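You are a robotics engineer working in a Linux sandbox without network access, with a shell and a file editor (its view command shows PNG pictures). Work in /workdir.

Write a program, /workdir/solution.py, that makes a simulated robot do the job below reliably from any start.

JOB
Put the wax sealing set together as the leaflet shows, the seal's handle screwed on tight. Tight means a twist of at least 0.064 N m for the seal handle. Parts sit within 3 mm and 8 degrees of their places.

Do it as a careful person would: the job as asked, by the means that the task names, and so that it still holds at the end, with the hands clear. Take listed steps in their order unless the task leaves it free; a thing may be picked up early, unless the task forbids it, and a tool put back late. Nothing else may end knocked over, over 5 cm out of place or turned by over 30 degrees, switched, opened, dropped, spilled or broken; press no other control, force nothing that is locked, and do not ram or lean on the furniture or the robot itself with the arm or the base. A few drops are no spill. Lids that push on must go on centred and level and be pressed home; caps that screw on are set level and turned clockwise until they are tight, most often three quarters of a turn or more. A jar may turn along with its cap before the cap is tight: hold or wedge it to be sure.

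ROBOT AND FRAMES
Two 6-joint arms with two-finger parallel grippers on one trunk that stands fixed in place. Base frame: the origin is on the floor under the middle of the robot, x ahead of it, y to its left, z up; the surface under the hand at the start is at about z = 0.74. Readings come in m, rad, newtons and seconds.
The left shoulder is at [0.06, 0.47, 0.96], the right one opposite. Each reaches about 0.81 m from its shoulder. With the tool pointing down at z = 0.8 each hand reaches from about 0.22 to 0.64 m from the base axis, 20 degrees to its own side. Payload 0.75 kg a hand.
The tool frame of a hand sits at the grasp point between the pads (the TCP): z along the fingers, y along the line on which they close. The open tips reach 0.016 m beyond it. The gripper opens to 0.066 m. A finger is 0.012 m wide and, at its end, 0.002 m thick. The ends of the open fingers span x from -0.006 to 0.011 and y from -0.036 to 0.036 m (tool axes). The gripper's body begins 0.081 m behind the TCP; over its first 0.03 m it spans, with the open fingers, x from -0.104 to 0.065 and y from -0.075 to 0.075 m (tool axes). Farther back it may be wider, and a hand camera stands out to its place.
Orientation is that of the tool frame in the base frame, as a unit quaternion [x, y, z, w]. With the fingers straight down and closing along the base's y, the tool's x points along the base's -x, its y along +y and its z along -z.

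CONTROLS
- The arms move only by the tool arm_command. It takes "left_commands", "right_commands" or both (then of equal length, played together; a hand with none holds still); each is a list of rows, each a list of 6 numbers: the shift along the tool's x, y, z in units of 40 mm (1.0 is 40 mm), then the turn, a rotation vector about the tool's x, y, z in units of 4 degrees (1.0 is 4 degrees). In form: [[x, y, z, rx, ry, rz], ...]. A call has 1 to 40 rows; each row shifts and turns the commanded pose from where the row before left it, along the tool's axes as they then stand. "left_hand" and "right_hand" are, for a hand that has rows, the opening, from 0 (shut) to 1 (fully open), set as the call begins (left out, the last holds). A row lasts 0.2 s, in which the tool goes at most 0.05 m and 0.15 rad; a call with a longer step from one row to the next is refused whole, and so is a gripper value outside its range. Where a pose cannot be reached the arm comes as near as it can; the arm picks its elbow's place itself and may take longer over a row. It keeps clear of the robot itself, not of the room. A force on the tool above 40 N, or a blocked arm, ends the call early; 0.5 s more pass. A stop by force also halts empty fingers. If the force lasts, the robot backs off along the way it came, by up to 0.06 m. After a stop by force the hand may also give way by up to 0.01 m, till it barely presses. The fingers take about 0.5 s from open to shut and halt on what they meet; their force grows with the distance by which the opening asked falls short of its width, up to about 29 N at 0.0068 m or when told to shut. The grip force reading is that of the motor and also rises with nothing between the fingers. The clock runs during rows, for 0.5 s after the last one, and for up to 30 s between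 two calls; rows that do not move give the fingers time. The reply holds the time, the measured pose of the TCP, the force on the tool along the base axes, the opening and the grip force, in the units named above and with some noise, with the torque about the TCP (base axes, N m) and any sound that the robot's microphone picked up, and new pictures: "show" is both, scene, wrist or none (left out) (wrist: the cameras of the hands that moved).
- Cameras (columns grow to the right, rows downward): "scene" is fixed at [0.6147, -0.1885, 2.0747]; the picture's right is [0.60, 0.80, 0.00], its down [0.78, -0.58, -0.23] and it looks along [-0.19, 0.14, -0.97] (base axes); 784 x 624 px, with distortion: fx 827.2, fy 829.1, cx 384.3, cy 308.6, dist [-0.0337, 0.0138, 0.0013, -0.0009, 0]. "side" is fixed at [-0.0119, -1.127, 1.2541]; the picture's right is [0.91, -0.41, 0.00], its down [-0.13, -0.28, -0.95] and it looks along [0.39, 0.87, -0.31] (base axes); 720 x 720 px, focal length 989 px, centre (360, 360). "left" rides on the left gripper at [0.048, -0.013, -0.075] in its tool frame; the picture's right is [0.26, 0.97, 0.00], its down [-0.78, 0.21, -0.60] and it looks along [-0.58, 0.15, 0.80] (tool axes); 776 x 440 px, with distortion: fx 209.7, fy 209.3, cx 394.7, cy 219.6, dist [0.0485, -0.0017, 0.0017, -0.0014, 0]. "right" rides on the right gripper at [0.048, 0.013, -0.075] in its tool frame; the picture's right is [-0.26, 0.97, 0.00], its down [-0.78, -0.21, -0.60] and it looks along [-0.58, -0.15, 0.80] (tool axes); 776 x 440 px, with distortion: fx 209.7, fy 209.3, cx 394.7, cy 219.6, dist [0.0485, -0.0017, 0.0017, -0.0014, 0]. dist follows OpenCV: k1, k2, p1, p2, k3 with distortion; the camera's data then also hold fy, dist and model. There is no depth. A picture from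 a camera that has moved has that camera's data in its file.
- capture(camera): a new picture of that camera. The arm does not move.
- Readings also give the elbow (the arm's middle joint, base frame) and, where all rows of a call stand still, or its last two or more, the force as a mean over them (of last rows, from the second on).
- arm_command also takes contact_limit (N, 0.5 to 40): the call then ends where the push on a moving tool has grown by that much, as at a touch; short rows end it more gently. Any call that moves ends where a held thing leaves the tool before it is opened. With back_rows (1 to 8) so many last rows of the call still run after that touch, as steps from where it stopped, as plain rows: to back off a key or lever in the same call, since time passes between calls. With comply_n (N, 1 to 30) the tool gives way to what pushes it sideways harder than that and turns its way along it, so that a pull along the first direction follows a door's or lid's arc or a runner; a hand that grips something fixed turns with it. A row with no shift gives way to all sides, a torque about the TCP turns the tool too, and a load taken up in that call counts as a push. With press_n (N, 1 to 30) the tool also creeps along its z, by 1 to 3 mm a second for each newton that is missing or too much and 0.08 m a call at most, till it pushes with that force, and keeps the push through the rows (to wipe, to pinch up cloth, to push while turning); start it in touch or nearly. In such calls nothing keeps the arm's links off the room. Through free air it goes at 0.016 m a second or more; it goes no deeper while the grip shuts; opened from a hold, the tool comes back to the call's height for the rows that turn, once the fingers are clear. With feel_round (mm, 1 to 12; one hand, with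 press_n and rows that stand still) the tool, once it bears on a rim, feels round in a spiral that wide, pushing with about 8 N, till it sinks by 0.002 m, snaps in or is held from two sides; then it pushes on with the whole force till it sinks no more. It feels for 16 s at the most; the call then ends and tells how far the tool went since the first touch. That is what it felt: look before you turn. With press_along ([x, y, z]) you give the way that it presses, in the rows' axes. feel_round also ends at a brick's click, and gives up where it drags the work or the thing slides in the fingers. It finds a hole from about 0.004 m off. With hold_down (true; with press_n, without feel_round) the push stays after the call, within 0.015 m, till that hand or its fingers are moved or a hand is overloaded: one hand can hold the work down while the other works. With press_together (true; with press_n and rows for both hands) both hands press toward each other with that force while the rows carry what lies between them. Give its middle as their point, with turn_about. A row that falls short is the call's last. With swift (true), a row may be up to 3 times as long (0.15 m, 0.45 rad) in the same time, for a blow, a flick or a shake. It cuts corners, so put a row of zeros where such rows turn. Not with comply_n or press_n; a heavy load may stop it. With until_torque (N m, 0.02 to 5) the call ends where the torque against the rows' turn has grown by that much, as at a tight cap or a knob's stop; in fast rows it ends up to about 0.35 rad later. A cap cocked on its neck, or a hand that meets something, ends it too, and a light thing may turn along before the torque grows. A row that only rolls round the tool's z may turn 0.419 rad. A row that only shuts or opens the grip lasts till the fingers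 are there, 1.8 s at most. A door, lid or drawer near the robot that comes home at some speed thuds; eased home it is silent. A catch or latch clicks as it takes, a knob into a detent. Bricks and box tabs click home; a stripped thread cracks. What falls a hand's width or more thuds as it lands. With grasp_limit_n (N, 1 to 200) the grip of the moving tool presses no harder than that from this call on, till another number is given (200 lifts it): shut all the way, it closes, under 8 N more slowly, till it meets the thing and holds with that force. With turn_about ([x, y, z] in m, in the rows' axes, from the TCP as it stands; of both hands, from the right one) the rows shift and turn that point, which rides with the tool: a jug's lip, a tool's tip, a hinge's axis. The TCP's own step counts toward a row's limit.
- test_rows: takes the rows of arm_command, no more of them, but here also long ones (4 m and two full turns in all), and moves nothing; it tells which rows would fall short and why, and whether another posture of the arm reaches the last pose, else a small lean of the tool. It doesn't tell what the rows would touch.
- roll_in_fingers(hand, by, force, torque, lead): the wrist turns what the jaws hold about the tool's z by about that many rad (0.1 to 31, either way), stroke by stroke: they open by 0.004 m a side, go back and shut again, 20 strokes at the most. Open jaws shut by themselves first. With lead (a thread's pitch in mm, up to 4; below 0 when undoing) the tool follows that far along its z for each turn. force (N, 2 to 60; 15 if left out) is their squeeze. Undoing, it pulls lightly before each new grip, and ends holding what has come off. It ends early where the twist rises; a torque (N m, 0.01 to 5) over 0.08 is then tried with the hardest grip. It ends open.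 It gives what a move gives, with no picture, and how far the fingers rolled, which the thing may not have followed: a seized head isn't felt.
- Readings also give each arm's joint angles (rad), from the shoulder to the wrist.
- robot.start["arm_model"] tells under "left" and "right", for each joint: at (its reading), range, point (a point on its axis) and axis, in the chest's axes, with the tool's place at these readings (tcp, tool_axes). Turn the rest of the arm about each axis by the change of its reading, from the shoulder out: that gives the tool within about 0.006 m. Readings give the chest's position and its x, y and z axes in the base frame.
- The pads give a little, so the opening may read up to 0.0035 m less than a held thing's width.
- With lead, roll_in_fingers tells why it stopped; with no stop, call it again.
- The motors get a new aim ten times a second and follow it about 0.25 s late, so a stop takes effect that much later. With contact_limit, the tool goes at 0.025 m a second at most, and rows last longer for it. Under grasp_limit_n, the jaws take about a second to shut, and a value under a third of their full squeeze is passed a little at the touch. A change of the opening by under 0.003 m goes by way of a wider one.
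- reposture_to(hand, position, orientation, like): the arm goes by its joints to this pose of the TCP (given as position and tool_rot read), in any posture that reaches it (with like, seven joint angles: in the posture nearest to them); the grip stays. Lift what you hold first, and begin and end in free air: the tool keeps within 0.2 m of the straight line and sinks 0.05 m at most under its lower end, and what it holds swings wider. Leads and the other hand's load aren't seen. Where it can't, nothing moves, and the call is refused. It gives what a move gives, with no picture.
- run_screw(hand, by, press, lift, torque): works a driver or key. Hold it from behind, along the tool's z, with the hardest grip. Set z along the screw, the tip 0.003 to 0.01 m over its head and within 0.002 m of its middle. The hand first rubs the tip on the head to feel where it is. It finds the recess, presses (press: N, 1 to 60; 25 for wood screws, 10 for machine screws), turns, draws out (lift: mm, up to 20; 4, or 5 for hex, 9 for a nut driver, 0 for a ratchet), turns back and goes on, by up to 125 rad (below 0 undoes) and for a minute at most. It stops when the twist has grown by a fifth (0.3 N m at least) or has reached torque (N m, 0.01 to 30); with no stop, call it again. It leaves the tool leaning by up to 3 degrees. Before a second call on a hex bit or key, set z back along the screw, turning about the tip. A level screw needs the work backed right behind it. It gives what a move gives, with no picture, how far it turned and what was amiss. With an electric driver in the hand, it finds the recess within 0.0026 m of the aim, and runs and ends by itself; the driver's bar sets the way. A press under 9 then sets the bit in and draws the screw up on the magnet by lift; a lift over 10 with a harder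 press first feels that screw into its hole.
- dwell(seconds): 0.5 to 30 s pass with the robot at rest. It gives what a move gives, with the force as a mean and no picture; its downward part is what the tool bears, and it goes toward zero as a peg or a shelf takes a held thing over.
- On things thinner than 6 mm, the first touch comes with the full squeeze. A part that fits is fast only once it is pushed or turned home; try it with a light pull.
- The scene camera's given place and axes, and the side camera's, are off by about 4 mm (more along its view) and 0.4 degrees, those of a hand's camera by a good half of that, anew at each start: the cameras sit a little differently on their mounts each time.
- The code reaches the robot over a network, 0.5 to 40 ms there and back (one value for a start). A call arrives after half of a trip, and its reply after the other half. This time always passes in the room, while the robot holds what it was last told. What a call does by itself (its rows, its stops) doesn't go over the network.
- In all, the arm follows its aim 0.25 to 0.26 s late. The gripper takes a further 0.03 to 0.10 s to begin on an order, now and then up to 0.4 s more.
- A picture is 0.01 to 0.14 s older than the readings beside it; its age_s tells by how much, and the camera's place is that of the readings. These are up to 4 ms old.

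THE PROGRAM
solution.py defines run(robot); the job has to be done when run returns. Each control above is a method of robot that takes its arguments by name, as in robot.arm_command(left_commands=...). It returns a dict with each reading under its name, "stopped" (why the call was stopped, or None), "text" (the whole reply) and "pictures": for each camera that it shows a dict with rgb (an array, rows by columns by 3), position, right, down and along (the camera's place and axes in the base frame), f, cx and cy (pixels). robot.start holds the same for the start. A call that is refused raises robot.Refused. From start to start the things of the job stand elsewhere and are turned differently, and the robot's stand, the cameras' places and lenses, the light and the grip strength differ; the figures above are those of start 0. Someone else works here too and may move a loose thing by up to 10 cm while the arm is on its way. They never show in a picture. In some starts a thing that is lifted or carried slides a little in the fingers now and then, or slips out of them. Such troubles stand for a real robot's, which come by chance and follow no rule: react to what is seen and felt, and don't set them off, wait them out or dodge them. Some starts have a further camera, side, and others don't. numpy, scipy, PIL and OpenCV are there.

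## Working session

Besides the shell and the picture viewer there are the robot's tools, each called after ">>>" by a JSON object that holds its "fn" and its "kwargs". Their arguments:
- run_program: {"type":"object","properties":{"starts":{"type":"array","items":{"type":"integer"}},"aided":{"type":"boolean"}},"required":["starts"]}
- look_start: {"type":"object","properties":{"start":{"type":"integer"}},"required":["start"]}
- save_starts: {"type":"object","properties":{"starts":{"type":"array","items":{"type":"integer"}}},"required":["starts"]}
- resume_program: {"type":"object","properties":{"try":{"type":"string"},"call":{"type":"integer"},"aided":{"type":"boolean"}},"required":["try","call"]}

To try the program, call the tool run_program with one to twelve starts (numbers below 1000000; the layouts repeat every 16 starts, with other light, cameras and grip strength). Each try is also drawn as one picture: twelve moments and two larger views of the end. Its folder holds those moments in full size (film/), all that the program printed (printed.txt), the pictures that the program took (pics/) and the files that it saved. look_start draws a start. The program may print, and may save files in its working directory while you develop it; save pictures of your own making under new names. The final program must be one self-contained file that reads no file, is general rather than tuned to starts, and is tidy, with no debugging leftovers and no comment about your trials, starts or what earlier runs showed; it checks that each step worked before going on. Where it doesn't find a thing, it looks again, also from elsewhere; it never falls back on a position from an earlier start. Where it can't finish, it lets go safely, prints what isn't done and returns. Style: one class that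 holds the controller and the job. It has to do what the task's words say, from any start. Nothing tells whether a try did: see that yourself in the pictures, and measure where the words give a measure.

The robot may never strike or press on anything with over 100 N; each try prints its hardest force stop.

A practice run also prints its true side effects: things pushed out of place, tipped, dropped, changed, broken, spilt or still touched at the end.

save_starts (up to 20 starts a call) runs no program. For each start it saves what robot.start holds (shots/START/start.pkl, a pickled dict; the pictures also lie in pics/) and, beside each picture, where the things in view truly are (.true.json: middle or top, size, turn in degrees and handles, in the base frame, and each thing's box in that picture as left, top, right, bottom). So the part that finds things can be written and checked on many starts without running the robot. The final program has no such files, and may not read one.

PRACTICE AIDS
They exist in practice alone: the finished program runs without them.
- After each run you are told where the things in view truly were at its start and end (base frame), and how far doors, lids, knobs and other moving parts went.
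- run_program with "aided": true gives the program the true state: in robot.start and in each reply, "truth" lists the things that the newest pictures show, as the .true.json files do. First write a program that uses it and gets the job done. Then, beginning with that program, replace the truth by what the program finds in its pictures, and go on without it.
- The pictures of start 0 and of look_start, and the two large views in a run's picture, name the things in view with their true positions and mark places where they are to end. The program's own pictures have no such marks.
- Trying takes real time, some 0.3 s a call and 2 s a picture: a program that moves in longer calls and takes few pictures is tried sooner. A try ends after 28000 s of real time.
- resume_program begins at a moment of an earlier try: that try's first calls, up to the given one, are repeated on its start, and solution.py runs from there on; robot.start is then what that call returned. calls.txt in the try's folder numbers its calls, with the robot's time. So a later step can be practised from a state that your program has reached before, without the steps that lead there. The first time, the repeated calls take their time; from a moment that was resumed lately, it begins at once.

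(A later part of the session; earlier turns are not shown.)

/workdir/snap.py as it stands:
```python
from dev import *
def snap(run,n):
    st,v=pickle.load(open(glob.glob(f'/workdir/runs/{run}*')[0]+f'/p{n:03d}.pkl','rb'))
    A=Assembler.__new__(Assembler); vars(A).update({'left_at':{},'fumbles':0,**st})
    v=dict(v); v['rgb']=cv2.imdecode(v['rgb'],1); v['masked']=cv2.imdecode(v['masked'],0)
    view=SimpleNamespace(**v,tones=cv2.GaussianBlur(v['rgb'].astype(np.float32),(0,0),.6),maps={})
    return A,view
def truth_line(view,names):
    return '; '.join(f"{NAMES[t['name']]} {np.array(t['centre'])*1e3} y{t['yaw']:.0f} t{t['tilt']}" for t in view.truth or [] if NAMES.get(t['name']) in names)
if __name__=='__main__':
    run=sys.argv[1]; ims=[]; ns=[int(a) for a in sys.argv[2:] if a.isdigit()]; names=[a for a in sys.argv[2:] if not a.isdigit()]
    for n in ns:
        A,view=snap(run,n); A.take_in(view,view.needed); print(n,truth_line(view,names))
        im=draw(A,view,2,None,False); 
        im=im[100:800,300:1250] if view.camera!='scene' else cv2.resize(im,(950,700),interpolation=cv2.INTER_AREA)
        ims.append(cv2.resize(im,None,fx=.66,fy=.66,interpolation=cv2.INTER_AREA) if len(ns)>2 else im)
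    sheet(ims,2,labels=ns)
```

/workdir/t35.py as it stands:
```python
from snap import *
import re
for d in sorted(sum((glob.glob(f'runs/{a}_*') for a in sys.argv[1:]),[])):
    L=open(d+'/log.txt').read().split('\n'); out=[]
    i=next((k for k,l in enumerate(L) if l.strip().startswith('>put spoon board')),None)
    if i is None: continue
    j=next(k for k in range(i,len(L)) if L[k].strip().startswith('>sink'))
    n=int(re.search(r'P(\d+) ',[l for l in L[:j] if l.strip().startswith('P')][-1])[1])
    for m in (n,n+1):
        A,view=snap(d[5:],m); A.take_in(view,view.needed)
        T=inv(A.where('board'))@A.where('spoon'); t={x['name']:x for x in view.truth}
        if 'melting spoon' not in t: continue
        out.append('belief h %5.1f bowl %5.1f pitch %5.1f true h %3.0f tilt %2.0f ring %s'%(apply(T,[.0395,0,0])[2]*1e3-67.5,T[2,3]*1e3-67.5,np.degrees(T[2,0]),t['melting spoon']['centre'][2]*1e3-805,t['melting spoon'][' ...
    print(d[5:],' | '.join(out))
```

>>> {"fn": "run_program", "kwargs": {"starts": [62,77,63,93,94,76,70,71,72,73,74,75], "aided": true}}

```text
start 62: the program ran to its end; ended at 995 s after 721 calls; force stops 0; side effects: none; picture: runs/028_start62/film.png
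truly, at the start (base frame, m): sealing set board middle [0.568, -0.005, 0.747], turned -94.0 degrees; tealight middle [0.593, 0.194, 0.747], turned -37.0 degrees; stove pillar middle [0.449, 0.151, 0.773], turned -88.0 degrees; stove pillar middle [0.451, 0.105, 0.773], turned -88.0 degrees; stove pillar middle [0.452, 0.059, 0.773], turned -88.0 degrees; stove ring middle [0.552, -0.214, 0.745], turned 89.0 degrees; melting spoon middle [0.448, -0.135, 0.748], turned -73.0 degrees; square seal head middle [0.371, -0.073, 0.75], turned -51.0 degrees; seal handle middle [0.4, 0.248, 0.773], turned 70.0 degrees; pillar rack middle [0.451, 0.082, 0.746], turned -88.0 degrees; letter-m type block middle [0.476, 0.33, 0.752], turned -87.0 degrees; letter-t type block middle [0.461, 0.41, 0.752], turned -85.0 degrees; letter-u type block middle [0.561, 0.335, 0.752], turned -94.0 degrees; letter-w type block middle [0.426, 0.483, 0.752], turned -86.0 degrees; maple washi roll middle [0.356, -0.454, 0.755], turned -90.0 degrees; sealing set leaflet middle [0.745, -0.025, 0.873], turned -90.0 degrees
truly, at the end (base frame, m): sealing set board middle [0.571, -0.005, 0.747], turned -97.0 degrees; tealight middle [0.574, 0.03, 0.759], turned -44.0 degrees; stove pillar middle [0.563, 0.059, 0.775], turned -82.0 degrees; stove pillar middle [0.606, 0.027, 0.775], turned -15.0 degrees; stove pillar middle [0.556, 0.005, 0.775], turned -90.0 degrees; stove ring middle [0.575, 0.03, 0.801], turned 23.0 degrees; melting spoon middle [0.549, 0.0, 0.805], turned -131.0 degrees; square seal head middle [0.565, -0.059, 0.761], turned -10.0 degrees; seal handle middle [0.565, -0.059, 0.797], turned 54.0 degrees; maple washi roll middle [0.356, -0.454, 0.755], turned -90.0 degrees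; spotted washi roll middle [0.356, -0.527, 0.747], turned -90.0 degrees; letter-w type block middle [0.426, 0.483, 0.752], turned -86.0 degrees; daisy washi roll middle [0.429, -0.454, 0.747], turned -90.0 degrees; locking wedge middle [0.411, 0.55, 0.75], turned -10.0 degrees; striped washi roll middle [0.356, -0.6, 0.747], turned -90.0 degrees; maple washi roll middle [0.429, -0.527, 0.747], turned -90.0 degrees
The set is together and the handle is tight. [P106]

start 77: the program ran to its end; ended at 664 s after 428 calls; force stops 0; side effects: wax spoon is still touched; picture: runs/028_start77/film.png
truly, at the start (base frame, m): sealing set board middle [0.583, 0.018, 0.747], turned -90.0 degrees; tealight middle [0.544, 0.156, 0.747], turned -156.0 degrees; stove pillar middle [0.452, 0.159, 0.773], turned -106.0 degrees; stove pillar middle [0.44, 0.115, 0.773], turned -106.0 degrees; stove pillar middle [0.427, 0.071, 0.773], turned -106.0 degrees; stove ring middle [0.551, -0.151, 0.745], turned -92.0 degrees; melting spoon middle [0.46, -0.162, 0.748], turned -85.0 degrees; square seal head middle [0.49, -0.054, 0.75], turned -76.0 degrees; seal handle middle [0.493, 0.268, 0.773], turned -172.0 degrees; pillar rack middle [0.433, 0.093, 0.746], turned -106.0 degrees; letter-m type block middle [0.476, 0.38, 0.752], turned -87.0 degrees; letter-t type block middle [0.461, 0.46, 0.752], turned -85.0 degrees; letter-u type block middle [0.561, 0.385, 0.752], turned -94.0 degrees; maple washi roll middle [0.356, -0.404, 0.755], turned -90.0 degrees; letter-w type block middle [0.426, 0.533, 0.752], turned -86.0 degrees; daisy washi roll middle [0.429, -0.404, 0.747], turned -90.0 degrees
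truly, at the end (base frame, m): sealing set board middle [0.584, 0.018, 0.747], turned -90.0 degrees; tealight middle [0.583, 0.053, 0.759], turned -165.0 degrees; stove pillar middle [0.615, 0.054, 0.775], turned 165.0 degrees; stove pillar middle [0.568, 0.08, 0.775], turned -90.0 degrees; stove pillar middle [0.568, 0.027, 0.775], turned -135.0 degrees; stove ring middle [0.584, 0.054, 0.801], turned 30.0 degrees; melting spoon middle [0.363, 0.295, 0.889], turned 2.0 degrees; square seal head middle [0.49, -0.054, 0.75], turned -76.0 degrees; seal handle middle [0.493, 0.268, 0.773], turned -172.0 degrees; letter-m type block middle [0.476, 0.38, 0.752], turned -87.0 degrees; letter-t type block middle [0.461, 0.46, 0.752], turned -85.0 degrees; letter-u type block middle [0.561, 0.385, 0.752], turned -94.0 degrees; maple washi roll middle [0.356, -0.404, 0.755], turned -90.0 degrees; spotted washi roll middle [0.356, -0.477, 0.747], turned -90.0 degrees; pillar rack middle [0.433, 0.092, 0.746], turned -106.0 degrees; striped washi roll middle [0.356, -0.55, 0.747], turned -90.0 degrees
Step failed: not where it should be: spoon [P68]
Step failed: not where it should be: spoon [P76]
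Step failed: not where it should be: spoon [P78]
Step failed: there is no place to set the spoon down [P79]
Step failed: there is no place to set the spoon down [P80]
Step failed: there is no place to set the spoon down [P81]
Step failed: there is no place to set the spoon down [P82]
The left hand could not withdraw: there is no place to set the spoon down [P82]
Not done: spoon, head, handle, tightening the handle [P82]

start 63: the program ran to its end; ended at 1070 s after 712 calls; force stops 0; side effects: none; picture: runs/028_start63/film.png
truly, at the start (base frame, m): sealing set board middle [0.506, -0.06, 0.747], turned -84.0 degrees; tealight middle [0.505, 0.115, 0.747], turned -136.0 degrees; stove pillar middle [0.367, 0.095, 0.773], turned -78.0 degrees; stove pillar middle [0.376, 0.05, 0.773], turned -78.0 degrees; stove pillar middle [0.386, 0.005, 0.773], turned -78.0 degrees; stove ring middle [0.517, -0.236, 0.745], turned -168.0 degrees; melting spoon middle [0.356, -0.201, 0.748], turned -97.0 degrees; square seal head middle [0.571, 0.228, 0.75], turned -52.0 degrees; seal handle middle [0.418, -0.235, 0.773], turned 20.0 degrees; daisy washi roll middle [0.379, -0.454, 0.747], turned -90.0 degrees; maple washi roll middle [0.306, -0.454, 0.755], turned -90.0 degrees; starry washi roll middle [0.452, -0.454, 0.747], turned -90.0 degrees; pillar rack middle [0.381, 0.027, 0.746], turned -78.0 degrees; maple washi roll middle [0.379, -0.527, 0.747], turned -90.0 degrees; starry washi roll middle [0.452, -0.527, 0.747], turned -90.0 degrees; spotted washi roll middle [0.306, -0.527, 0.747], turned -90.0 degrees
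truly, at the end (base frame, m): sealing set board middle [0.506, -0.062, 0.747], turned -85.0 degrees; tealight middle [0.504, -0.026, 0.759], turned -139.0 degrees; stove pillar middle [0.534, -0.023, 0.775], turned -96.0 degrees; stove pillar middle [0.49, -0.054, 0.775], turned -100.0 degrees; stove pillar middle [0.485, 0.0, 0.775], turned -70.0 degrees; stove ring middle [0.503, -0.026, 0.801], turned 155.0 degrees; melting spoon middle [0.482, -0.062, 0.805], turned -120.0 degrees; square seal head middle [0.511, -0.115, 0.761], turned 92.0 degrees; seal handle middle [0.511, -0.115, 0.797], turned 20.0 degrees; maple washi roll middle [0.306, -0.454, 0.755], turned -90.0 degrees; spotted washi roll middle [0.306, -0.527, 0.747], turned -90.0 degrees; letter-w type block middle [0.376, 0.483, 0.752], turned -86.0 degrees; daisy washi roll middle [0.379, -0.454, 0.747], turned -90.0 degrees; locking wedge middle [0.361, 0.55, 0.75], turned -10.0 degrees; maple washi roll middle [0.379, -0.527, 0.747], turned -90.0 degrees; striped washi roll middle [0.306, -0.6, 0.747], turned -90.0 degrees
Step failed: not where it should be: head [P64]
The set is together and the handle is tight. [P107]

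start 93: the program ran to its end; ended at 1353 s after 939 calls; force stops 0; side effects: none; picture: runs/028_start93/film.png
truly, at the start (base frame, m): sealing set board middle [0.583, 0.018, 0.747], turned -90.0 degrees; tealight middle [0.544, 0.156, 0.747], turned -156.0 degrees; stove pillar middle [0.452, 0.159, 0.773], turned -106.0 degrees; stove pillar middle [0.44, 0.115, 0.773], turned -106.0 degrees; stove pillar middle [0.427, 0.071, 0.773], turned -106.0 degrees; stove ring middle [0.551, -0.151, 0.745], turned -92.0 degrees; melting spoon middle [0.46, -0.162, 0.748], turned -85.0 degrees; square seal head middle [0.49, -0.054, 0.75], turned -76.0 degrees; seal handle middle [0.493, 0.268, 0.773], turned -172.0 degrees; pillar rack middle [0.433, 0.093, 0.746], turned -106.0 degrees; letter-m type block middle [0.476, 0.38, 0.752], turned -87.0 degrees; letter-t type block middle [0.461, 0.46, 0.752], turned -85.0 degrees; letter-u type block middle [0.561, 0.385, 0.752], turned -94.0 degrees; letter-w type block middle [0.426, 0.533, 0.752], turned -86.0 degrees
truly, at the end (base frame, m): sealing set board middle [0.59, 0.016, 0.747], turned -101.0 degrees; tealight middle [0.596, 0.051, 0.759], turned -170.0 degrees; stove pillar middle [0.576, 0.027, 0.775], turned -88.0 degrees; stove pillar middle [0.586, 0.08, 0.775], turned -98.0 degrees; stove pillar middle [0.627, 0.045, 0.775], turned -175.0 degrees; stove ring middle [0.596, 0.05, 0.801], turned -101.0 degrees; melting spoon middle [0.567, 0.023, 0.805], turned -140.0 degrees; square seal head middle [0.579, -0.037, 0.761], turned -104.0 degrees; seal handle middle [0.579, -0.037, 0.797], turned 166.0 degrees; maple washi roll middle [0.356, -0.404, 0.755], turned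 -90.0 degrees; spotted washi roll middle [0.356, -0.477, 0.747], turned -90.0 degrees; striped washi roll middle [0.356, -0.55, 0.747], turned -90.0 degrees; maple washi roll middle [0.429, -0.477, 0.747], turned -90.0 degrees; letter-w type block middle [0.426, 0.533, 0.752], turned -86.0 degrees; daisy washi roll middle [0.429, -0.404, 0.747], turned -90.0 degrees; fern washi roll middle [0.429, -0.55, 0.747], turned -90.0 degrees
Step failed: not where it should be: board [P136]
The set is together and the handle is tight. [P144]

start 94: the program ran to its end; ended at 1177 s after 878 calls; force stops 0; side effects: none; picture: runs/028_start94/film.png
truly, at the start (base frame, m): sealing set board middle [0.568, -0.005, 0.747], turned -94.0 degrees; tealight middle [0.593, 0.194, 0.747], turned -37.0 degrees; stove pillar middle [0.449, 0.151, 0.773], turned -88.0 degrees; stove pillar middle [0.45, 0.105, 0.773], turned -88.0 degrees; stove pillar middle [0.452, 0.059, 0.773], turned -88.0 degrees; stove ring middle [0.553, -0.214, 0.745], turned 89.0 degrees; melting spoon middle [0.448, -0.135, 0.748], turned -73.0 degrees; square seal head middle [0.371, -0.073, 0.75], turned -51.0 degrees; seal handle middle [0.399, 0.248, 0.773], turned 70.0 degrees; pillar rack middle [0.451, 0.082, 0.746], turned -88.0 degrees; letter-m type block middle [0.476, 0.33, 0.752], turned -87.0 degrees; letter-t type block middle [0.461, 0.41, 0.752], turned -85.0 degrees; letter-u type block middle [0.561, 0.335, 0.752], turned -94.0 degrees; letter-w type block middle [0.426, 0.483, 0.752], turned -86.0 degrees; locking wedge middle [0.411, 0.55, 0.75], turned -10.0 degrees; letter-v type block middle [0.481, 0.545, 0.752], turned -95.0 degrees
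truly, at the end (base frame, m): sealing set board middle [0.568, -0.003, 0.747], turned -97.0 degrees; tealight middle [0.572, 0.033, 0.759], turned -37.0 degrees; stove pillar middle [0.603, 0.029, 0.775], turned 12.0 degrees; stove pillar middle [0.559, 0.062, 0.775], turned -134.0 degrees; stove pillar middle [0.553, 0.008, 0.775], turned -97.0 degrees; stove ring middle [0.571, 0.033, 0.801], turned 23.0 degrees; melting spoon middle [0.543, 0.004, 0.805], turned -136.0 degrees; square seal head middle [0.561, -0.056, 0.761], turned -99.0 degrees; seal handle middle [0.561, -0.056, 0.797], turned 23.0 degrees; maple washi roll middle [0.356, -0.454, 0.755], turned -90.0 degrees; spotted washi roll middle [0.356, -0.527, 0.747], turned -90.0 degrees; letter-w type block middle [0.426, 0.483, 0.752], turned -86.0 degrees; daisy washi roll middle [0.429, -0.454, 0.747], turned -90.0 degrees; locking wedge middle [0.411, 0.55, 0.75], turned -10.0 degrees; striped washi roll middle [0.356, -0.6, 0.747], turned -90.0 degrees; maple washi roll middle [0.429, -0.527, 0.747], turned -90.0 degrees
Step failed: the head has slipped from the fingers [P71]
Step failed: stopped in row 1 (right hand): the held thing left the tool; the commanded pose is now the measured one [P71]
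The set is together and the handle is tight. [P130]

start 76: the program ran to its end; ended at 1211 s after 860 calls; force stops 0; side effects: none; picture: runs/028_start76/film.png
truly, at the start (base frame, m): sealing set board middle [0.551, 0.059, 0.747], turned -107.0 degrees; tealight middle [0.527, 0.223, 0.747], turned -20.0 degrees; stove pillar middle [0.418, 0.155, 0.773], turned -90.0 degrees; stove pillar middle [0.418, 0.109, 0.773], turned -90.0 degrees; stove pillar middle [0.418, 0.063, 0.773], turned -90.0 degrees; stove ring middle [0.558, -0.23, 0.745], turned 9.0 degrees; melting spoon middle [0.436, -0.14, 0.748], turned -71.0 degrees; square seal head middle [0.419, 0.23, 0.75], turned -89.0 degrees; seal handle middle [0.461, 0.234, 0.773], turned -4.0 degrees; letter-m type block middle [0.476, 0.33, 0.752], turned -87.0 degrees; pillar rack middle [0.418, 0.086, 0.746], turned -90.0 degrees; letter-t type block middle [0.461, 0.41, 0.752], turned -85.0 degrees; letter-u type block middle [0.561, 0.335, 0.752], turned -94.0 degrees; letter-w type block middle [0.426, 0.483, 0.752], turned -86.0 degrees; locking wedge middle [0.411, 0.55, 0.75], turned -10.0 degrees
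truly, at the end (base frame, m): sealing set board middle [0.55, 0.059, 0.747], turned -109.0 degrees; tealight middle [0.562, 0.092, 0.759], turned -26.0 degrees; stove pillar middle [0.556, 0.123, 0.775], turned -79.0 degrees; stove pillar middle [0.591, 0.082, 0.775], turned -64.0 degrees; stove pillar middle [0.538, 0.072, 0.775], turned -86.0 degrees; stove ring middle [0.562, 0.092, 0.801], turned 11.0 degrees; melting spoon middle [0.53, 0.07, 0.805], turned -144.0 degrees; square seal head middle [0.532, 0.007, 0.761], turned -112.0 degrees; seal handle middle [0.532, 0.007, 0.797], turned -2.0 degrees; maple washi roll middle [0.356, -0.454, 0.755], turned -90.0 degrees; spotted washi roll middle [0.356, -0.527, 0.747], turned -90.0 degrees; daisy washi roll middle [0.429, -0.454, 0.747], turned -90.0 degrees; striped washi roll middle [0.356, -0.6, 0.747], turned -90.0 degrees; letter-w type block middle [0.426, 0.483, 0.752], turned -86.0 degrees; maple washi roll middle [0.429, -0.527, 0.747], turned -90.0 degrees; locking wedge middle [0.411, 0.55, 0.75], turned -10.0 degrees
Step failed: not where it should be: head [P73]
The set is together and the handle is tight. [P127]

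start 70: the program ran to its end; ended at 998 s after 712 calls; force stops 0; side effects: none; picture: runs/028_start70/film.png
truly, at the start (base frame, m): sealing set board middle [0.524, -0.127, 0.747], turned -81.0 degrees; tealight middle [0.548, 0.113, 0.747], turned 115.0 degrees; stove pillar middle [0.403, -0.026, 0.773], turned -87.0 degrees; stove pillar middle [0.406, -0.072, 0.773], turned -87.0 degrees; stove pillar middle [0.408, -0.118, 0.773], turned -87.0 degrees; stove ring middle [0.46, -0.293, 0.745], turned -10.0 degrees; melting spoon middle [0.358, -0.285, 0.748], turned -102.0 degrees; square seal head middle [0.427, 0.136, 0.75], turned -174.0 degrees; seal handle middle [0.538, 0.014, 0.773], turned 79.0 degrees; pillar rack middle [0.407, -0.095, 0.746], turned -87.0 degrees; letter-m type block middle [0.426, 0.23, 0.752], turned -87.0 degrees; maple washi roll middle [0.306, -0.554, 0.755], turned -90.0 degrees; daisy washi roll middle [0.379, -0.554, 0.747], turned -90.0 degrees; sealing set leaflet middle [0.695, -0.125, 0.873], turned -90.0 degrees; starry washi roll middle [0.452, -0.554, 0.747], turned -90.0 degrees; letter-t type block middle [0.411, 0.31, 0.752], turned -85.0 degrees
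truly, at the end (base frame, m): sealing set board middle [0.522, -0.126, 0.747], turned -82.0 degrees; tealight middle [0.517, -0.09, 0.759], turned 94.0 degrees; stove pillar middle [0.498, -0.066, 0.775], turned -90.0 degrees; stove pillar middle [0.547, -0.085, 0.775], turned -92.0 degrees; stove pillar middle [0.506, -0.119, 0.775], turned -96.0 degrees; stove ring middle [0.517, -0.09, 0.801], turned 38.0 degrees; melting spoon middle [0.499, -0.126, 0.805], turned -117.0 degrees; square seal head middle [0.53, -0.179, 0.761], turned -84.0 degrees; seal handle middle [0.53, -0.179, 0.797], turned 85.0 degrees; locking wedge middle [0.361, 0.45, 0.75], turned -10.0 degrees; maple washi roll middle [0.306, -0.554, 0.755], turned -90.0 degrees; letter-w type block middle [0.376, 0.383, 0.752], turned -86.0 degrees; daisy washi roll middle [0.379, -0.554, 0.747], turned -90.0 degrees; spotted washi roll middle [0.306, -0.627, 0.747], turned -90.0 degrees; letter-t type block middle [0.411, 0.31, 0.752], turned -85.0 degrees; maple washi roll middle [0.379, -0.627, 0.747], turned -90.0 degrees
The set is together and the handle is tight. [P109]

start 71: the program ran to its end; ended at 975 s after 689 calls; force stops 0; side effects: none; picture: runs/028_start71/film.png
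truly, at the start (base frame, m): sealing set board middle [0.52, 0.003, 0.747], turned -90.0 degrees; tealight middle [0.489, 0.216, 0.747], turned 53.0 degrees; stove pillar middle [0.403, 0.176, 0.773], turned -92.0 degrees; stove pillar middle [0.401, 0.13, 0.773], turned -92.0 degrees; stove pillar middle [0.399, 0.084, 0.773], turned -92.0 degrees; stove ring middle [0.491, -0.225, 0.745], turned -129.0 degrees; melting spoon middle [0.351, -0.201, 0.748], turned -96.0 degrees; square seal head middle [0.367, -0.07, 0.75], turned 110.0 degrees; seal handle middle [0.425, 0.275, 0.773], turned -82.0 degrees; letter-m type block middle [0.426, 0.33, 0.752], turned -87.0 degrees; pillar rack middle [0.4, 0.107, 0.746], turned -92.0 degrees; letter-u type block middle [0.511, 0.335, 0.752], turned -94.0 degrees; letter-t type block middle [0.411, 0.41, 0.752], turned -85.0 degrees; letter-w type block middle [0.376, 0.483, 0.752], turned -86.0 degrees; type holder middle [0.516, 0.505, 0.753], turned -90.0 degrees; letter-v type block middle [0.431, 0.545, 0.752], turned -95.0 degrees
truly, at the end (base frame, m): sealing set board middle [0.521, 0.001, 0.747], turned -90.0 degrees; tealight middle [0.521, 0.037, 0.759], turned -22.0 degrees; stove pillar middle [0.552, 0.037, 0.775], turned -135.0 degrees; stove pillar middle [0.506, 0.064, 0.775], turned -90.0 degrees; stove pillar middle [0.506, 0.01, 0.775], turned -91.0 degrees; stove ring middle [0.522, 0.037, 0.801], turned 150.0 degrees; melting spoon middle [0.498, 0.003, 0.805], turned -125.0 degrees; square seal head middle [0.521, -0.053, 0.761], turned 177.0 degrees; seal handle middle [0.521, -0.053, 0.797], turned 154.0 degrees; maple washi roll middle [0.306, -0.454, 0.755], turned -90.0 degrees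; spotted washi roll middle [0.306, -0.527, 0.747], turned -90.0 degrees; daisy washi roll middle [0.379, -0.454, 0.747], turned -90.0 degrees; letter-w type block middle [0.376, 0.483, 0.752], turned -86.0 degrees; locking wedge middle [0.361, 0.55, 0.75], turned -10.0 degrees; maple washi roll middle [0.379, -0.527, 0.747], turned -90.0 degrees; striped washi roll middle [0.306, -0.6, 0.747], turned -90.0 degrees
The set is together and the handle is tight. [P94]

start 72: the program ran to its end; ended at 1362 s after 531 calls; force stops 0; side effects: none; picture: runs/028_start72/film.png
truly, at the start (base frame, m): sealing set board middle [0.49, -0.105, 0.747], turned -106.0 degrees; tealight middle [0.484, 0.145, 0.747], turned 52.0 degrees; stove pillar middle [0.347, 0.055, 0.773], turned -83.0 degrees; stove pillar middle [0.352, 0.009, 0.773], turned -83.0 degrees; stove pillar middle [0.358, -0.036, 0.773], turned -83.0 degrees; stove ring middle [0.481, -0.27, 0.745], turned 0.0 degrees; melting spoon middle [0.377, -0.219, 0.748], turned -98.0 degrees; square seal head middle [0.4, 0.122, 0.75], turned -52.0 degrees; seal handle middle [0.546, 0.116, 0.773], turned 60.0 degrees; pillar rack middle [0.355, -0.013, 0.746], turned -83.0 degrees; daisy washi roll middle [0.379, -0.504, 0.747], turned -90.0 degrees; maple washi roll middle [0.306, -0.504, 0.755], turned -90.0 degrees; starry washi roll middle [0.452, -0.504, 0.747], turned -90.0 degrees; sealing set leaflet middle [0.69, -0.091, 0.873], turned -93.0 degrees; letter-m type block middle [0.426, 0.28, 0.752], turned -87.0 degrees; maple washi roll middle [0.379, -0.577, 0.747], turned -90.0 degrees
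truly, at the end (base frame, m): sealing set board middle [0.49, -0.106, 0.747], turned -106.0 degrees; tealight middle [0.501, -0.072, 0.759], turned -40.0 degrees; stove pillar middle [0.53, -0.08, 0.775], turned -105.0 degrees; stove pillar middle [0.478, -0.092, 0.775], turned -91.0 degrees; stove pillar middle [0.493, -0.041, 0.775], turned -91.0 degrees; stove ring middle [0.5, -0.072, 0.801], turned 14.0 degrees; melting spoon middle [0.454, -0.107, 0.789], turned -147.0 degrees; square seal head middle [0.4, 0.122, 0.75], turned -52.0 degrees; seal handle middle [0.546, 0.116, 0.773], turned 60.0 degrees; maple washi roll middle [0.306, -0.504, 0.755], turned -90.0 degrees; locking wedge middle [0.361, 0.5, 0.75], turned -10.0 degrees; letter-w type block middle [0.376, 0.433, 0.752], turned -86.0 degrees; spotted washi roll middle [0.306, -0.577, 0.747], turned -90.0 degrees; daisy washi roll middle [0.379, -0.504, 0.747], turned -90.0 degrees; maple washi roll middle [0.379, -0.577, 0.747], turned -90.0 degrees; letter-v type block middle [0.431, 0.495, 0.752], turned -95.0 degrees
Step failed: not where it should be: spoon [P59]
Step failed: out of the hands' reach: spoon [P69]
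Step failed: cannot find: spoon [P79]
Step failed: cannot find: spoon [P89]
Step failed: cannot find: spoon [P99]
Not done: spoon, head, handle, tightening the handle [P109]
CAP [P109]

start 73: the program ran to its end; ended at 1071 s after 770 calls; force stops 0; side effects: none; picture: runs/028_start73/film.png
truly, at the start (base frame, m): sealing set board middle [0.542, 0.114, 0.747], turned 96.0 degrees; tealight middle [0.557, 0.313, 0.747], turned -15.0 degrees; stove pillar middle [0.431, 0.219, 0.773], turned -94.0 degrees; stove pillar middle [0.428, 0.173, 0.773], turned -94.0 degrees; stove pillar middle [0.425, 0.127, 0.773], turned -94.0 degrees; stove ring middle [0.579, -0.068, 0.745], turned -12.0 degrees; melting spoon middle [0.398, -0.093, 0.748], turned -94.0 degrees; square seal head middle [0.496, -0.085, 0.75], turned 76.0 degrees; seal handle middle [0.46, -0.017, 0.773], turned 81.0 degrees; pillar rack middle [0.426, 0.15, 0.746], turned -94.0 degrees; letter-m type block middle [0.476, 0.38, 0.752], turned -87.0 degrees; letter-u type block middle [0.561, 0.385, 0.752], turned -94.0 degrees; letter-t type block middle [0.461, 0.46, 0.752], turned -85.0 degrees; maple washi roll middle [0.356, -0.404, 0.755], turned -90.0 degrees; daisy washi roll middle [0.429, -0.404, 0.747], turned -90.0 degrees; letter-w type block middle [0.426, 0.533, 0.752], turned -86.0 degrees
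truly, at the end (base frame, m): sealing set board middle [0.544, 0.113, 0.747], turned 96.0 degrees; tealight middle [0.548, 0.077, 0.759], turned -43.0 degrees; stove pillar middle [0.566, 0.052, 0.775], turned -40.0 degrees; stove pillar middle [0.517, 0.074, 0.775], turned -99.0 degrees; stove pillar middle [0.561, 0.105, 0.775], turned -95.0 degrees; stove ring middle [0.549, 0.077, 0.801], turned -24.0 degrees; melting spoon middle [0.567, 0.112, 0.805], turned 61.0 degrees; square seal head middle [0.539, 0.166, 0.761], turned -177.0 degrees; seal handle middle [0.539, 0.166, 0.797], turned 87.0 degrees; maple washi roll middle [0.356, -0.404, 0.755], turned -90.0 degrees; spotted washi roll middle [0.356, -0.477, 0.747], turned -90.0 degrees; striped washi roll middle [0.356, -0.55, 0.747], turned -90.0 degrees; maple washi roll middle [0.429, -0.477, 0.747], turned -90.0 degrees; letter-w type block middle [0.426, 0.533, 0.752], turned -86.0 degrees; daisy washi roll middle [0.429, -0.404, 0.747], turned -90.0 degrees; fern washi roll middle [0.429, -0.55, 0.747], turned -90.0 degrees
Step failed: not where it should be: ring [P42]
The set is together and the handle is tight. [P115]

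start 74: the program ran to its end; ended at 949 s after 662 calls; force stops 0; side effects: none; picture: runs/028_start74/film.png
truly, at the start (base frame, m): sealing set board middle [0.501, 0.007, 0.747], turned 98.0 degrees; tealight middle [0.537, 0.204, 0.747], turned 133.0 degrees; stove pillar middle [0.394, 0.151, 0.773], turned -90.0 degrees; stove pillar middle [0.393, 0.105, 0.773], turned -90.0 degrees; stove pillar middle [0.393, 0.059, 0.773], turned -90.0 degrees; stove ring middle [0.49, -0.186, 0.745], turned -171.0 degrees; melting spoon middle [0.383, -0.165, 0.748], turned -103.0 degrees; square seal head middle [0.375, 0.282, 0.75], turned -27.0 degrees; seal handle middle [0.382, -0.055, 0.773], turned 41.0 degrees; pillar rack middle [0.393, 0.082, 0.746], turned -90.0 degrees; daisy washi roll middle [0.379, -0.454, 0.747], turned -90.0 degrees; maple washi roll middle [0.306, -0.454, 0.755], turned -90.0 degrees; starry washi roll middle [0.452, -0.454, 0.747], turned -90.0 degrees; sealing set leaflet middle [0.688, -0.038, 0.873], turned -89.0 degrees; letter-m type block middle [0.426, 0.33, 0.752], turned -87.0 degrees; maple washi roll middle [0.379, -0.527, 0.747], turned -90.0 degrees
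truly, at the end (base frame, m): sealing set board middle [0.502, 0.008, 0.747], turned 95.0 degrees; tealight middle [0.505, -0.028, 0.759], turned 58.0 degrees; stove pillar middle [0.523, -0.053, 0.775], turned 140.0 degrees; stove pillar middle [0.475, -0.031, 0.775], turned -130.0 degrees; stove pillar middle [0.518, 0.001, 0.775], turned -99.0 degrees; stove ring middle [0.506, -0.028, 0.801], turned -144.0 degrees; melting spoon middle [0.525, 0.006, 0.805], turned 61.0 degrees; square seal head middle [0.497, 0.062, 0.761], turned 2.0 degrees; seal handle middle [0.497, 0.062, 0.797], turned 51.0 degrees; maple washi roll middle [0.306, -0.454, 0.755], turned -90.0 degrees; spotted washi roll middle [0.306, -0.527, 0.747], turned -90.0 degrees; letter-w type block middle [0.376, 0.483, 0.752], turned -86.0 degrees; daisy washi roll middle [0.379, -0.454, 0.747], turned -90.0 degrees; locking wedge middle [0.361, 0.55, 0.75], turned -10.0 degrees; maple washi roll middle [0.379, -0.527, 0.747], turned -90.0 degrees; letter-t type block middle [0.411, 0.41, 0.752], turned -85.0 degrees
The set is together and the handle is tight. [P96]

start 75: the program ran to its end; ended at 1099 s after 785 calls; force stops 0; side effects: none; picture: runs/028_start75/film.png
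truly, at the start (base frame, m): sealing set board middle [0.513, -0.009, 0.747], turned 93.0 degrees; tealight middle [0.559, 0.192, 0.747], turned -72.0 degrees; stove pillar middle [0.408, 0.151, 0.773], turned -92.0 degrees; stove pillar middle [0.406, 0.105, 0.773], turned -92.0 degrees; stove pillar middle [0.404, 0.059, 0.773], turned -92.0 degrees; stove ring middle [0.527, -0.19, 0.745], turned 112.0 degrees; melting spoon middle [0.377, -0.16, 0.748], turned -115.0 degrees; square seal head middle [0.409, -0.257, 0.75], turned 169.0 degrees; seal handle middle [0.34, 0.039, 0.773], turned -110.0 degrees; pillar rack middle [0.405, 0.082, 0.746], turned -92.0 degrees; letter-m type block middle [0.426, 0.33, 0.752], turned -87.0 degrees; letter-u type block middle [0.511, 0.335, 0.752], turned -94.0 degrees; letter-t type block middle [0.411, 0.41, 0.752], turned -85.0 degrees; letter-w type block middle [0.376, 0.483, 0.752], turned -86.0 degrees
truly, at the end (base frame, m): sealing set board middle [0.511, -0.007, 0.747], turned 91.0 degrees; tealight middle [0.513, -0.043, 0.759], turned -72.0 degrees; stove pillar middle [0.481, -0.043, 0.775], turned -74.0 degrees; stove pillar middle [0.528, -0.069, 0.775], turned -101.0 degrees; stove pillar middle [0.527, -0.015, 0.775], turned -103.0 degrees; stove ring middle [0.512, -0.043, 0.801], turned 92.0 degrees; melting spoon middle [0.533, -0.011, 0.805], turned 56.0 degrees; square seal head middle [0.511, 0.047, 0.761], turned 178.0 degrees; seal handle middle [0.511, 0.047, 0.797], turned -95.0 degrees; maple washi roll middle [0.306, -0.454, 0.755], turned -90.0 degrees; spotted washi roll middle [0.306, -0.527, 0.747], turned -90.0 degrees; letter-w type block middle [0.376, 0.483, 0.752], turned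 -86.0 degrees; daisy washi roll middle [0.379, -0.454, 0.747], turned -90.0 degrees; locking wedge middle [0.361, 0.55, 0.75], turned -10.0 degrees; maple washi roll middle [0.379, -0.527, 0.747], turned -90.0 degrees; letter-t type block middle [0.411, 0.41, 0.752], turned -85.0 degrees
Step failed: stopped in row 2 (right hand): the held thing left the tool; the commanded pose is now the measured one [P54]
The set is together and the handle is tight. [P113]
```

```bash
cd /workdir; export OMP_NUM_THREADS=1 OPENBLAS_NUM_THREADS=1; python brief.py 028; python t35.py 028 | cut -c1-170; awk '/^>fit spoon/{f=1} f{print} /P61 /{exit}' runs/028_start72/log.txt | grep -v "travel\|<grip" | cut -c1-170 | head -80
```

```text
028_62  S tea@79l30~. pil1@140l35. pil2@187l20. pil3@236r30. rin@304r35. spo@357r25. hea@409r25. han@460l5_T. han@518r35. screw@588r35x21:--------------FF I END 995
028_63  S tea@80l25. pil1@138r25~. pil3@208r15~.. pil2@278l20. rin@340r15~. spo@405r5. hea@456l25 !where it should be: head! S hea@501l25_T. hea@554r0. ?spo I han@654r5~. screw@717r0x37:--------FF I END 1070
028_70  S tea@88l15_T. tea@150r10. pil1@217r15. pil3@267r5. pil2@313r10. rin@358r5. spo@409r0. hea@457l0_T. hea@518r20. han@593r30. screw@650r0x37:-------FF I END 997
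028_71  S tea@80l20~~. pil1@148l25. pil2@201l15. pil3@252l20. rin@303r30. spo@374r15~. hea@432r20. han@488l35~. screw@572r30x27:-----------FF I END 975
028_72  S tea@82l35. pil1@146r15~. pil2@222r15. pil3@270r5~. rin@322r10. spo@370r0. !here it should be: spoon! S ?spo I spo@623 ! the hands' reach: spoon! S !cannot find: spoon! S !cannot find: spoon! S !cannot find: spoon! S END 1362
028_73  S tea@78l15. pil2@139l20. pil3@194l15. pil1@242l10~~. rin@298r45 !where it should be: ring! S rin@343r45.~. spo@422r0_T. spo@472l18~. hea@546r5_T. hea@608l5~. han@688l20~. screw@739l0x37:--------FF I END 1070
028_74  S tea@84l25~. pil2@149l35. pil3@208r25. pil1@279l20.. rin@378r15. spo@438r31. hea@500l5. han@565l15. screw@609l15x31:---------FF I END 948
028_75  S tea@84l30~~. pil2@154r30. pil3@224r25. pil1@278l25. rin@342r15. spo@409r31 ! is now the measured one! S spo@465r31. hea@521r0_T. hea@572l20~.. han@664l15. screw@720l30x27:-----------FF I END 1099
028_76  S tea@84l20. pil1@143l25. pil2@192l15~. pil3@242l20~.. rin@320r5_T. rin@378l35. spo@450r35. hea@516l30 !where it should be: head! S hea@562l15_T. hea@619r30. han@691l25~.. screw@789l40x19:------F---------FF I END 1211
028_77  S tea@82l25. pil1@144l35. pil3@199l30~. pil2@259l20~. rin@310r5_T. rin@370r45. spo@427r30. !here it should be: spoon! S ?spo I spo@562r15* spo@585l38 !here it should be: spoon! S ?rin spo@637 !here it should be: spoon! S ?rin spo@655 !ce to set the spoon down! S ?rin spo@658 !ce to set the spoon down! S ?rin spo@661 !ce to set the spoon down! S ?rin spo@664 !ce to set the spoon down! END 663
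028_93  S tea@83l25. pil1@142l35. pil3@198l30. pil2@255l20. rin@308r5_T. rin@370r45_T. rin@414r45_T. rin@455r45~. spo@520r30. hea@572r30. han@623l10_T. han@687r30~. ?hea I screw@781r40x17:------------------FF !here it should be: board! S ?spo I screw@1230r40x17:FF I END 1352
028_94  S tea@79l30~. pil1@139l35. pil2@196l20~. pil2@247l25. pil3@291r30. rin@363r40. spo@420r25. hea@468r20 !slipped from the fingers! ! is now the measured one! S hea@509r20. hea@560r20. ?spo I han@633l5~_T. han@682r25~~. screw@756r35x21:--------------FF I END 1176
028_start62 belief h  15.2 bowl  14.8 pitch   0.6 true h  15 tilt  1 ring 0 | belief h   1.6 bowl   1.4 pitch   0.3 true h   1 tilt  1 ring 0
028_start63 belief h  13.8 bowl  13.6 pitch   0.3 true h  14 tilt  2 ring 0 | belief h   4.1 bowl   3.9 pitch   0.4 true h   4 tilt  2 ring 0
028_start70 belief h  15.9 bowl  15.6 pitch   0.5 true h  16 tilt  2 ring 0 | belief h   2.7 bowl   2.8 pitch  -0.1 true h   3 tilt  2 ring 0
028_start71 belief h  13.8 bowl  13.3 pitch   0.7 true h  14 tilt  1 ring 0 | belief h   1.7 bowl   1.1 pitch   0.9 true h   2 tilt  1 ring 0
028_start72 belief h  15.7 bowl  15.4 pitch   0.4 true h  17 tilt  2 ring 0 | belief h   3.5 bowl   3.3 pitch   0.3 true h   5 tilt  2 ring 0
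028_start73 belief h  13.8 bowl  13.7 pitch   0.1 true h  13 tilt  0 ring 0 | belief h   3.3 bowl   3.0 pitch   0.3 true h   2 tilt  0 ring 0
028_start74 belief h  16.3 bowl  16.3 pitch  -0.1 true h  16 tilt  1 ring 0 | belief h   3.7 bowl   3.8 pitch  -0.2 true h   3 tilt  1 ring 0
028_start75 belief h  15.8 bowl  15.7 pitch   0.1 true h  15 tilt  1 ring 0 | belief h   2.9 bowl   3.3 pitch  -0.5 true h   2 tilt  0 ring 0
028_start76 belief h  13.9 bowl  13.6 pitch   0.4 true h  13 tilt  1 ring 0 | belief h   1.7 bowl   1.6 pitch   0.1 true h   1 tilt  2 ring 0
028_start77 belief h  11.7 bowl  11.4 pitch   0.4 true h  11 tilt  0 ring 0 | belief h   6.3 bowl   6.2 pitch   0.2 true h   4 tilt  1 ring 0
028_start93 belief h  14.5 bowl  14.5 pitch   0.0 true h  14 tilt  0 ring 0 | belief h   3.5 bowl   4.9 pitch  -2.0 true h   1 tilt  1 ring 0
028_start94 belief h  14.3 bowl  14.2 pitch   0.2 true h  14 tilt  1 ring 0 | belief h   4.1 bowl   4.1 pitch  -0.0 true h   3 tilt  1 ring 0
>fit spoon  #277 t370/520
 plan spoon cost=0.07712 hand=right grasp=[59.2  0.  14.5]/-0/180 width=0.0114 end=0 turn=[0. 0. 0.]/0/0
 >take spoon cost=0.07712 hand=right grasp=[59.2  0.  14.5]/-0/180 width=0.0114 end=0 turn=[0. 0. 0.]/0/0  #277 t370/520
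  P51 #282 spo/228:96 rin/184:95 boa/148:97 rac/137:96 hea/42:79 tea/39:106 pil3/32:91 pil1/25:88 han/25:100
  P52 #285 spo/384:93 boa/115:99 rin/78:96 rac/72:99 hea/42:86 han/30:87 pil2/20:95
  P53 #288 spo/407:87 boa/111:99 rac/78:99 rin/73:95 hea/42:86 han/35:86 pil2/23:87
  >settle right [ 375.2 -239.9  763.5]/-98/174 across=0.8 height=1.3 #288 t384/537
   c [ 0.2  0.2 -3. ] went [ 0.9 -0.  -2.7] F [3.1 1.5 3.3]
   c [-0.4  0.2 -1.1] went [-0.2  0.2 -1. ] F [1.9 1.7 3.2]
  <settle True
  >grip right 0  #290 t386/538
  P54 #294 spo/213:92 boa/44:100 rin/22:91 han/20:85
    held spoon [-60.6  -0.2  15.5] ax[1.  0.5] yaw0.1 on board [101.3 -84.6  33.8] ax[7.  2.6] yaw7.6 w 0.0105
 <take True
 plan spoon cost=0.001008 hand=right grasp=[60.3 -0.1 16.5]/0/179 width=0.0105 end=0 turn=[0. 0. 0.]/0/0
 >put spoon board [-36.    0.   67.5]/-35/0  #294 t390/544
  P55 #298 spo/211:91 boa/167:100 rac/123:76 hea/54:91
    held spoon [-60.6  -0.4  15.7] ax[ 1.4 -0. ] yaw0.1 on board [-32.6   1.2  92.9] ax[ 0.2 -0.1] yaw-35.2 w 0.0105
  P56 #301 spo/213:90+89 rac/171:80 boa/167:100 hea/72:92
    held spoon [-60.7  -0.5  15.7] ax[ 1.5 -0.1] yaw0.1 on board [-35.1   0.2  87.4] ax[-0.2  0.1] yaw-35.2 w 0.0105
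  >settle right [ 454.9 -108.7  839.9]/-141/178 [-60.7  -0.5  15.7] 0.6  #301 t400/558
   c [ 0.1  0.7 -3.4] went [ 0.1  0.2 -3.4] F [-7.  -8.1  0.7]
   c [-0.   0.5 -1. ] went [-0.2  0.7 -0.2] F [-4.7 -5.2  1. ]
  <settle True
  P57 #305 spo/215:90 rac/171:74 boa/164:99 hea/71:90 rin/30:100
    held spoon [-60.7  -0.5  15.8] ax[1.6 0.1] yaw0.1 on board [-35.6  -1.1  82.9] ax[-0.4  0.1] yaw-35.0 w 0.0105
  >sink right [ 454.9 -108.7  830. ]/-141/178 [-60.7  -0.5  15.8] 0.012 0.6  #305 t403/564
   c [ 0.8  0.  -2.2] went [ 1.   1.  -2.3] F [-3.1 -3.6  2.2]
   c [ 0.1 -0.7 -2.2] went [ 0.4  0.4 -1. ] F [-1.6 -1.3  2.5]
   c [-0.2 -1.  -2.2] went [ 0.9  0.9 -0.2] F [2.  2.1 2.8]
   c [-0.8 -1.6 -2.2] went [-0.9 -1.4 -3.5] F [3.4 4.4 3. ]
   c [-0.2 -0.6 -2.2] went [ 0.4 -0.8 -1.2] F [2.8 4.4 2.5]
   c [-0.5 -0.1 -2.2] went [-0.5 -0.  -1.5] F [-0.2  0.3  1.9]
   c [-0.1 -0.  -2.2] went [-0.8 -0.2 -1.9] F [1.7 0.3 2.7]
  P58 #314 spo/213:85+86 boa/172:98 rac/159:92 hea/70:90 rin/32:94
    held spoon [-60.8  -0.5  15.9] ax[1.7 0.6] yaw0.1 on board [-35.   -0.9  70.8] ax[-0.4 -0. ] yaw-34.9 w 0.0105
  >grip right 0.0245  #315 t411/574
  P59 #319 spo/201:31 spo/201:31+35+40+39 rac/193:98 boa/146:95 rin/81:69 hea/48:92 pil3/20:65
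     spoon on board [-36.   -0.   67.5] ax[-0. -0.] yaw-35.0 
PRINT Step failed: not where it should be: spoon
>recover  #319 t415/581
 >grip left 0.0643  #319 t415/581
 >grip right 0.0386  #320 t418/583
 >survey  #322 t421/586
  P60 #325 spo/232:41 boa/162:99 rin/129:80 rac/110:95 hea/43:74
  spot spoon False
  P61 #331 boa/181:89 rin/139:81 spo/115:50 han/84:93 rac/56:98 pil2/30:83
```

```bash
cd /workdir; awk '/^>fit spoon/{f=1} f{print} /P80 /{exit}' runs/028_start77/log.txt | grep -v "travel\|<grip\| c \[\|settle" | cut -c1-200 | head -90
```

```text
>fit spoon  #331 t427/577
 plan spoon cost=1.689 hand=right grasp=[67.8 -0.  15.4]/-0/150 width=0.0114 end=0 turn=[0. 0. 0.]/0/0
 >take spoon cost=1.689 hand=right grasp=[67.8 -0.  15.4]/-0/150 width=0.0114 end=0 turn=[0. 0. 0.]/0/0  #331 t427/577
  P60 #336 spo/225:92 rac/145:95 rin/73:79 hea/69:87 boa/66:97 han/34:97 pil3/27:96
  P61 #339 spo/389:88+88 rac/98:96 hea/59:92 han/34:91
  P62 #342 spo/389:83 rac/99:96 hea/50:86 han/32:91
  >grip right 0  #343 t445/594
  P63 #347 spo/192:85+49 rac/34:88 han/34:100
    held spoon [-50.3   0.4  47. ] ax[-28.9  -0.9] yaw-0.2 on board [ 139.2 -123.9   39. ] ax[5.9 2.3] yaw4.9 w 0.0106
 <take True
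 plan spoon cost=0.5743 hand=right grasp=[67.2 -0.  15.2]/0/150 width=0.0106 end=0 turn=[0. 0. 0.]/0/0
 >put spoon board [-36.    0.   67.5]/-35/0  #347 t449/600
  P64 #352 boa/287:100 spo/194:84+83 rin/106:93 rac/104:99 han/50:94 pil3/32:62
    held spoon [-50.3   0.3  47.2] ax[-28.7  -0.4] yaw-0.4 on board [-36.7   1.9 100.6] ax[-0.2 -1. ] yaw-35.0 w 0.0106
  P65 #355 boa/306:98 spo/195:85+85 rac/168:97 rin/73:96 han/43:93 pil3/24:75
    held spoon [-50.3   0.2  47.2] ax[-28.8  -0.4] yaw-0.3 on board [-36.2   0.7  88. ] ax[-0.2 -0.1] yaw-34.9 w 0.0106
  P66 #359 boa/322:97 spo/194:76+77 rac/177:97 han/37:97 rin/36:89 tea/23:114 pil3/22:73
    held spoon [-50.3   0.1  47.2] ax[-28.8  -0.5] yaw-0.3 on board [-34.5  -0.5  78.9] ax[-0.   0.7] yaw-35.1 w 0.0106
  >sink right [543.5  -2.1 828.2]/-125/150 [-50.3   0.1  47.2] 0.012 0.6  #359 t464/622
  P67 #363 boa/324:94 spo/185:74 spo/185:62+73 rac/185:99 han/33:94 rin/26:73
    held spoon [-51.    0.6  45.5] ax[-28.2   0.8] yaw-0.2 on board [-34.1  -1.8  73.7] ax[-0.6 -0.6] yaw-35.1 w 0.0106
  >grip right 0.0246  #364 t469/631
  P68 #368 boa/317:91 spo/184:35 spo/184:39+44+49+39 rac/178:98 rin/81:58 tea/25:115 pil3/21:76
     spoon on board [-36.   -0.   67.5] ax[ 0. -0.] yaw-35.0 
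PRINT Step failed: not where it should be: spoon
>recover  #368 t473/638
 >grip left 0.0392  #368 t473/638
 >grip right 0.0384  #369 t475/640
 >survey  #371 t478/642
  P69 #377 boa/179:87 rin/136:88 spo/113:41 hea/62:90 rac/33:100 pil2/30:97
  spot spoon False
  P70 #383 boa/243:93 spo/229:36 rin/139:82 rac/96:100
  spot spoon False
  P71 #387 boa/199:94 spo/165:44 rac/164:100 rin/115:75 han/71:89 hea/47:96
  spot spoon (None, '[561.1  13.3 817. ] ax[-17.6 -35.2] yaw-138.8')
doubted ['spoon']
>inspect  #387 t562/748
>fit spoon  #387 t562/748
 plan spoon cost=4.822 hand=right grasp=[65.5 -8.2 13.7]/-0/142 width=0.0114 end=0 turn=[0. 0. 0.]/0/0
 >plan_stopover spoon [561.1  13.3 817. ]/-139/43  #387 t562/748
 <plan_stopover cost=2.648 hand=right grasp=[60.4  0.  15.7]/180/165 width=0.0114 end=0 turn=[0. 0. 0.]/0/0 place=[ 435. -150.  755.]/125/7
 >take spoon cost=2.648 hand=right grasp=[60.4  0.  15.7]/180/165 width=0.0114 end=0 turn=[0. 0. 0.]/0/0 place=[ 435. -150.  755.]/125/7  #387 t562/753
  P72 #391 spo/233:57 spo/233:55+58+87(6mmW) boa/200:96(3mm) rac/200:100 rin/138:88 hea/73:89 han/36:100 pil2/21:76
 <take False
>fit spoon  #391 t585/768
 plan spoon cost=2.05 hand=left grasp=[58.5 -8.2 13.7]/180/142 width=0.0114 end=0 turn=[0. 0. 0.]/0/0
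 >take spoon cost=2.05 hand=left grasp=[58.5 -8.2 13.7]/180/142 width=0.0114 end=0 turn=[0. 0. 0.]/0/0  #391 t585/768
  P73 #397 spo/181:90+89 rin/166:95 boa/155:100 hea/62:90 pil1/38:79
  P74 #400 boa/210:99 spo/168:93 rin/123:95 rac/41:100 pil1/32:84
  P75 #403 spo/410:72 boa/224:96 hea/97:70 rin/88:86 pil3/61:93
  >grip left 0  #407 t620/797
  P76 #411 spo/301:34 spo/301:37+29+47+31 boa/186:99 rin/103:35 pil3/63:56 hea/44:80 rac/25:100
    held spoon [59.1 13.3 -7.4] ax[-24.2  26. ] yaw-167.0 on board [ -0.1 -23.5  89.8] ax[ 28.6 -36.2] yaw-44.1 w 0.0107
PRINT Step failed: not where it should be: spoon
>recover  #411 t624/807
 >survey  #412 t628/810
  P77 #415 boa/198:95 rac/164:100 rin/137:74 han/69:91 hea/47:96 spo/27:19
doubted ['ring']
>fit spoon  #415 t637/820
 plan spoon cost=0.9374 hand=left grasp=[59.1 -8.  13.2]/180/142 width=0.0107 end=0 turn=[0. 0. 0.]/0/0
 >put spoon board [-36.    0.   67.5]/-35/0  #415 t637/820
  P78 #418 spo/303:34 spo/303:30+35+41+31 boa/120:67 boa/120:67+68+68+68 rin/129:47 hea/106:83 rac/99:100
    held spoon [59.1 13.3 -7.4] ax[-24.3  26. ] yaw-166.9 on board [-39.3  -3.3  94.1] ax[0.6 0.8] yaw-34.2 w 0.0107
PRINT Step failed: not where it should be: spoon
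>recover  #418 t645/830
 >survey  #419 t648/833
  P79 #422 boa/198:95 rac/164:100 rin/137:73 han/69:91 hea/47:96 spo/26:38 pil3/20:55
doubted ['ring']
>fit spoon  #422 t655/842
 plan spoon cost=0.9394 hand=left grasp=[59.1 -8.  13.2]/180/142 width=0.0107 end=0 turn=[0. 0. 0.]/0/0
 >set_down spoon  #422 t655/842
  >plan_stopover spoon None  #422 t655/842
  <plan_stopover cost=inf
PRINT Step failed: there is no place to set the spoon down
>recover  #422 t655/844
 >survey  #422 t655/844
  P80 #424 boa/198:95 rac/164:100 rin/137:72 han/69:88 hea/47:96 spo/23:39 pil3/20:55
```

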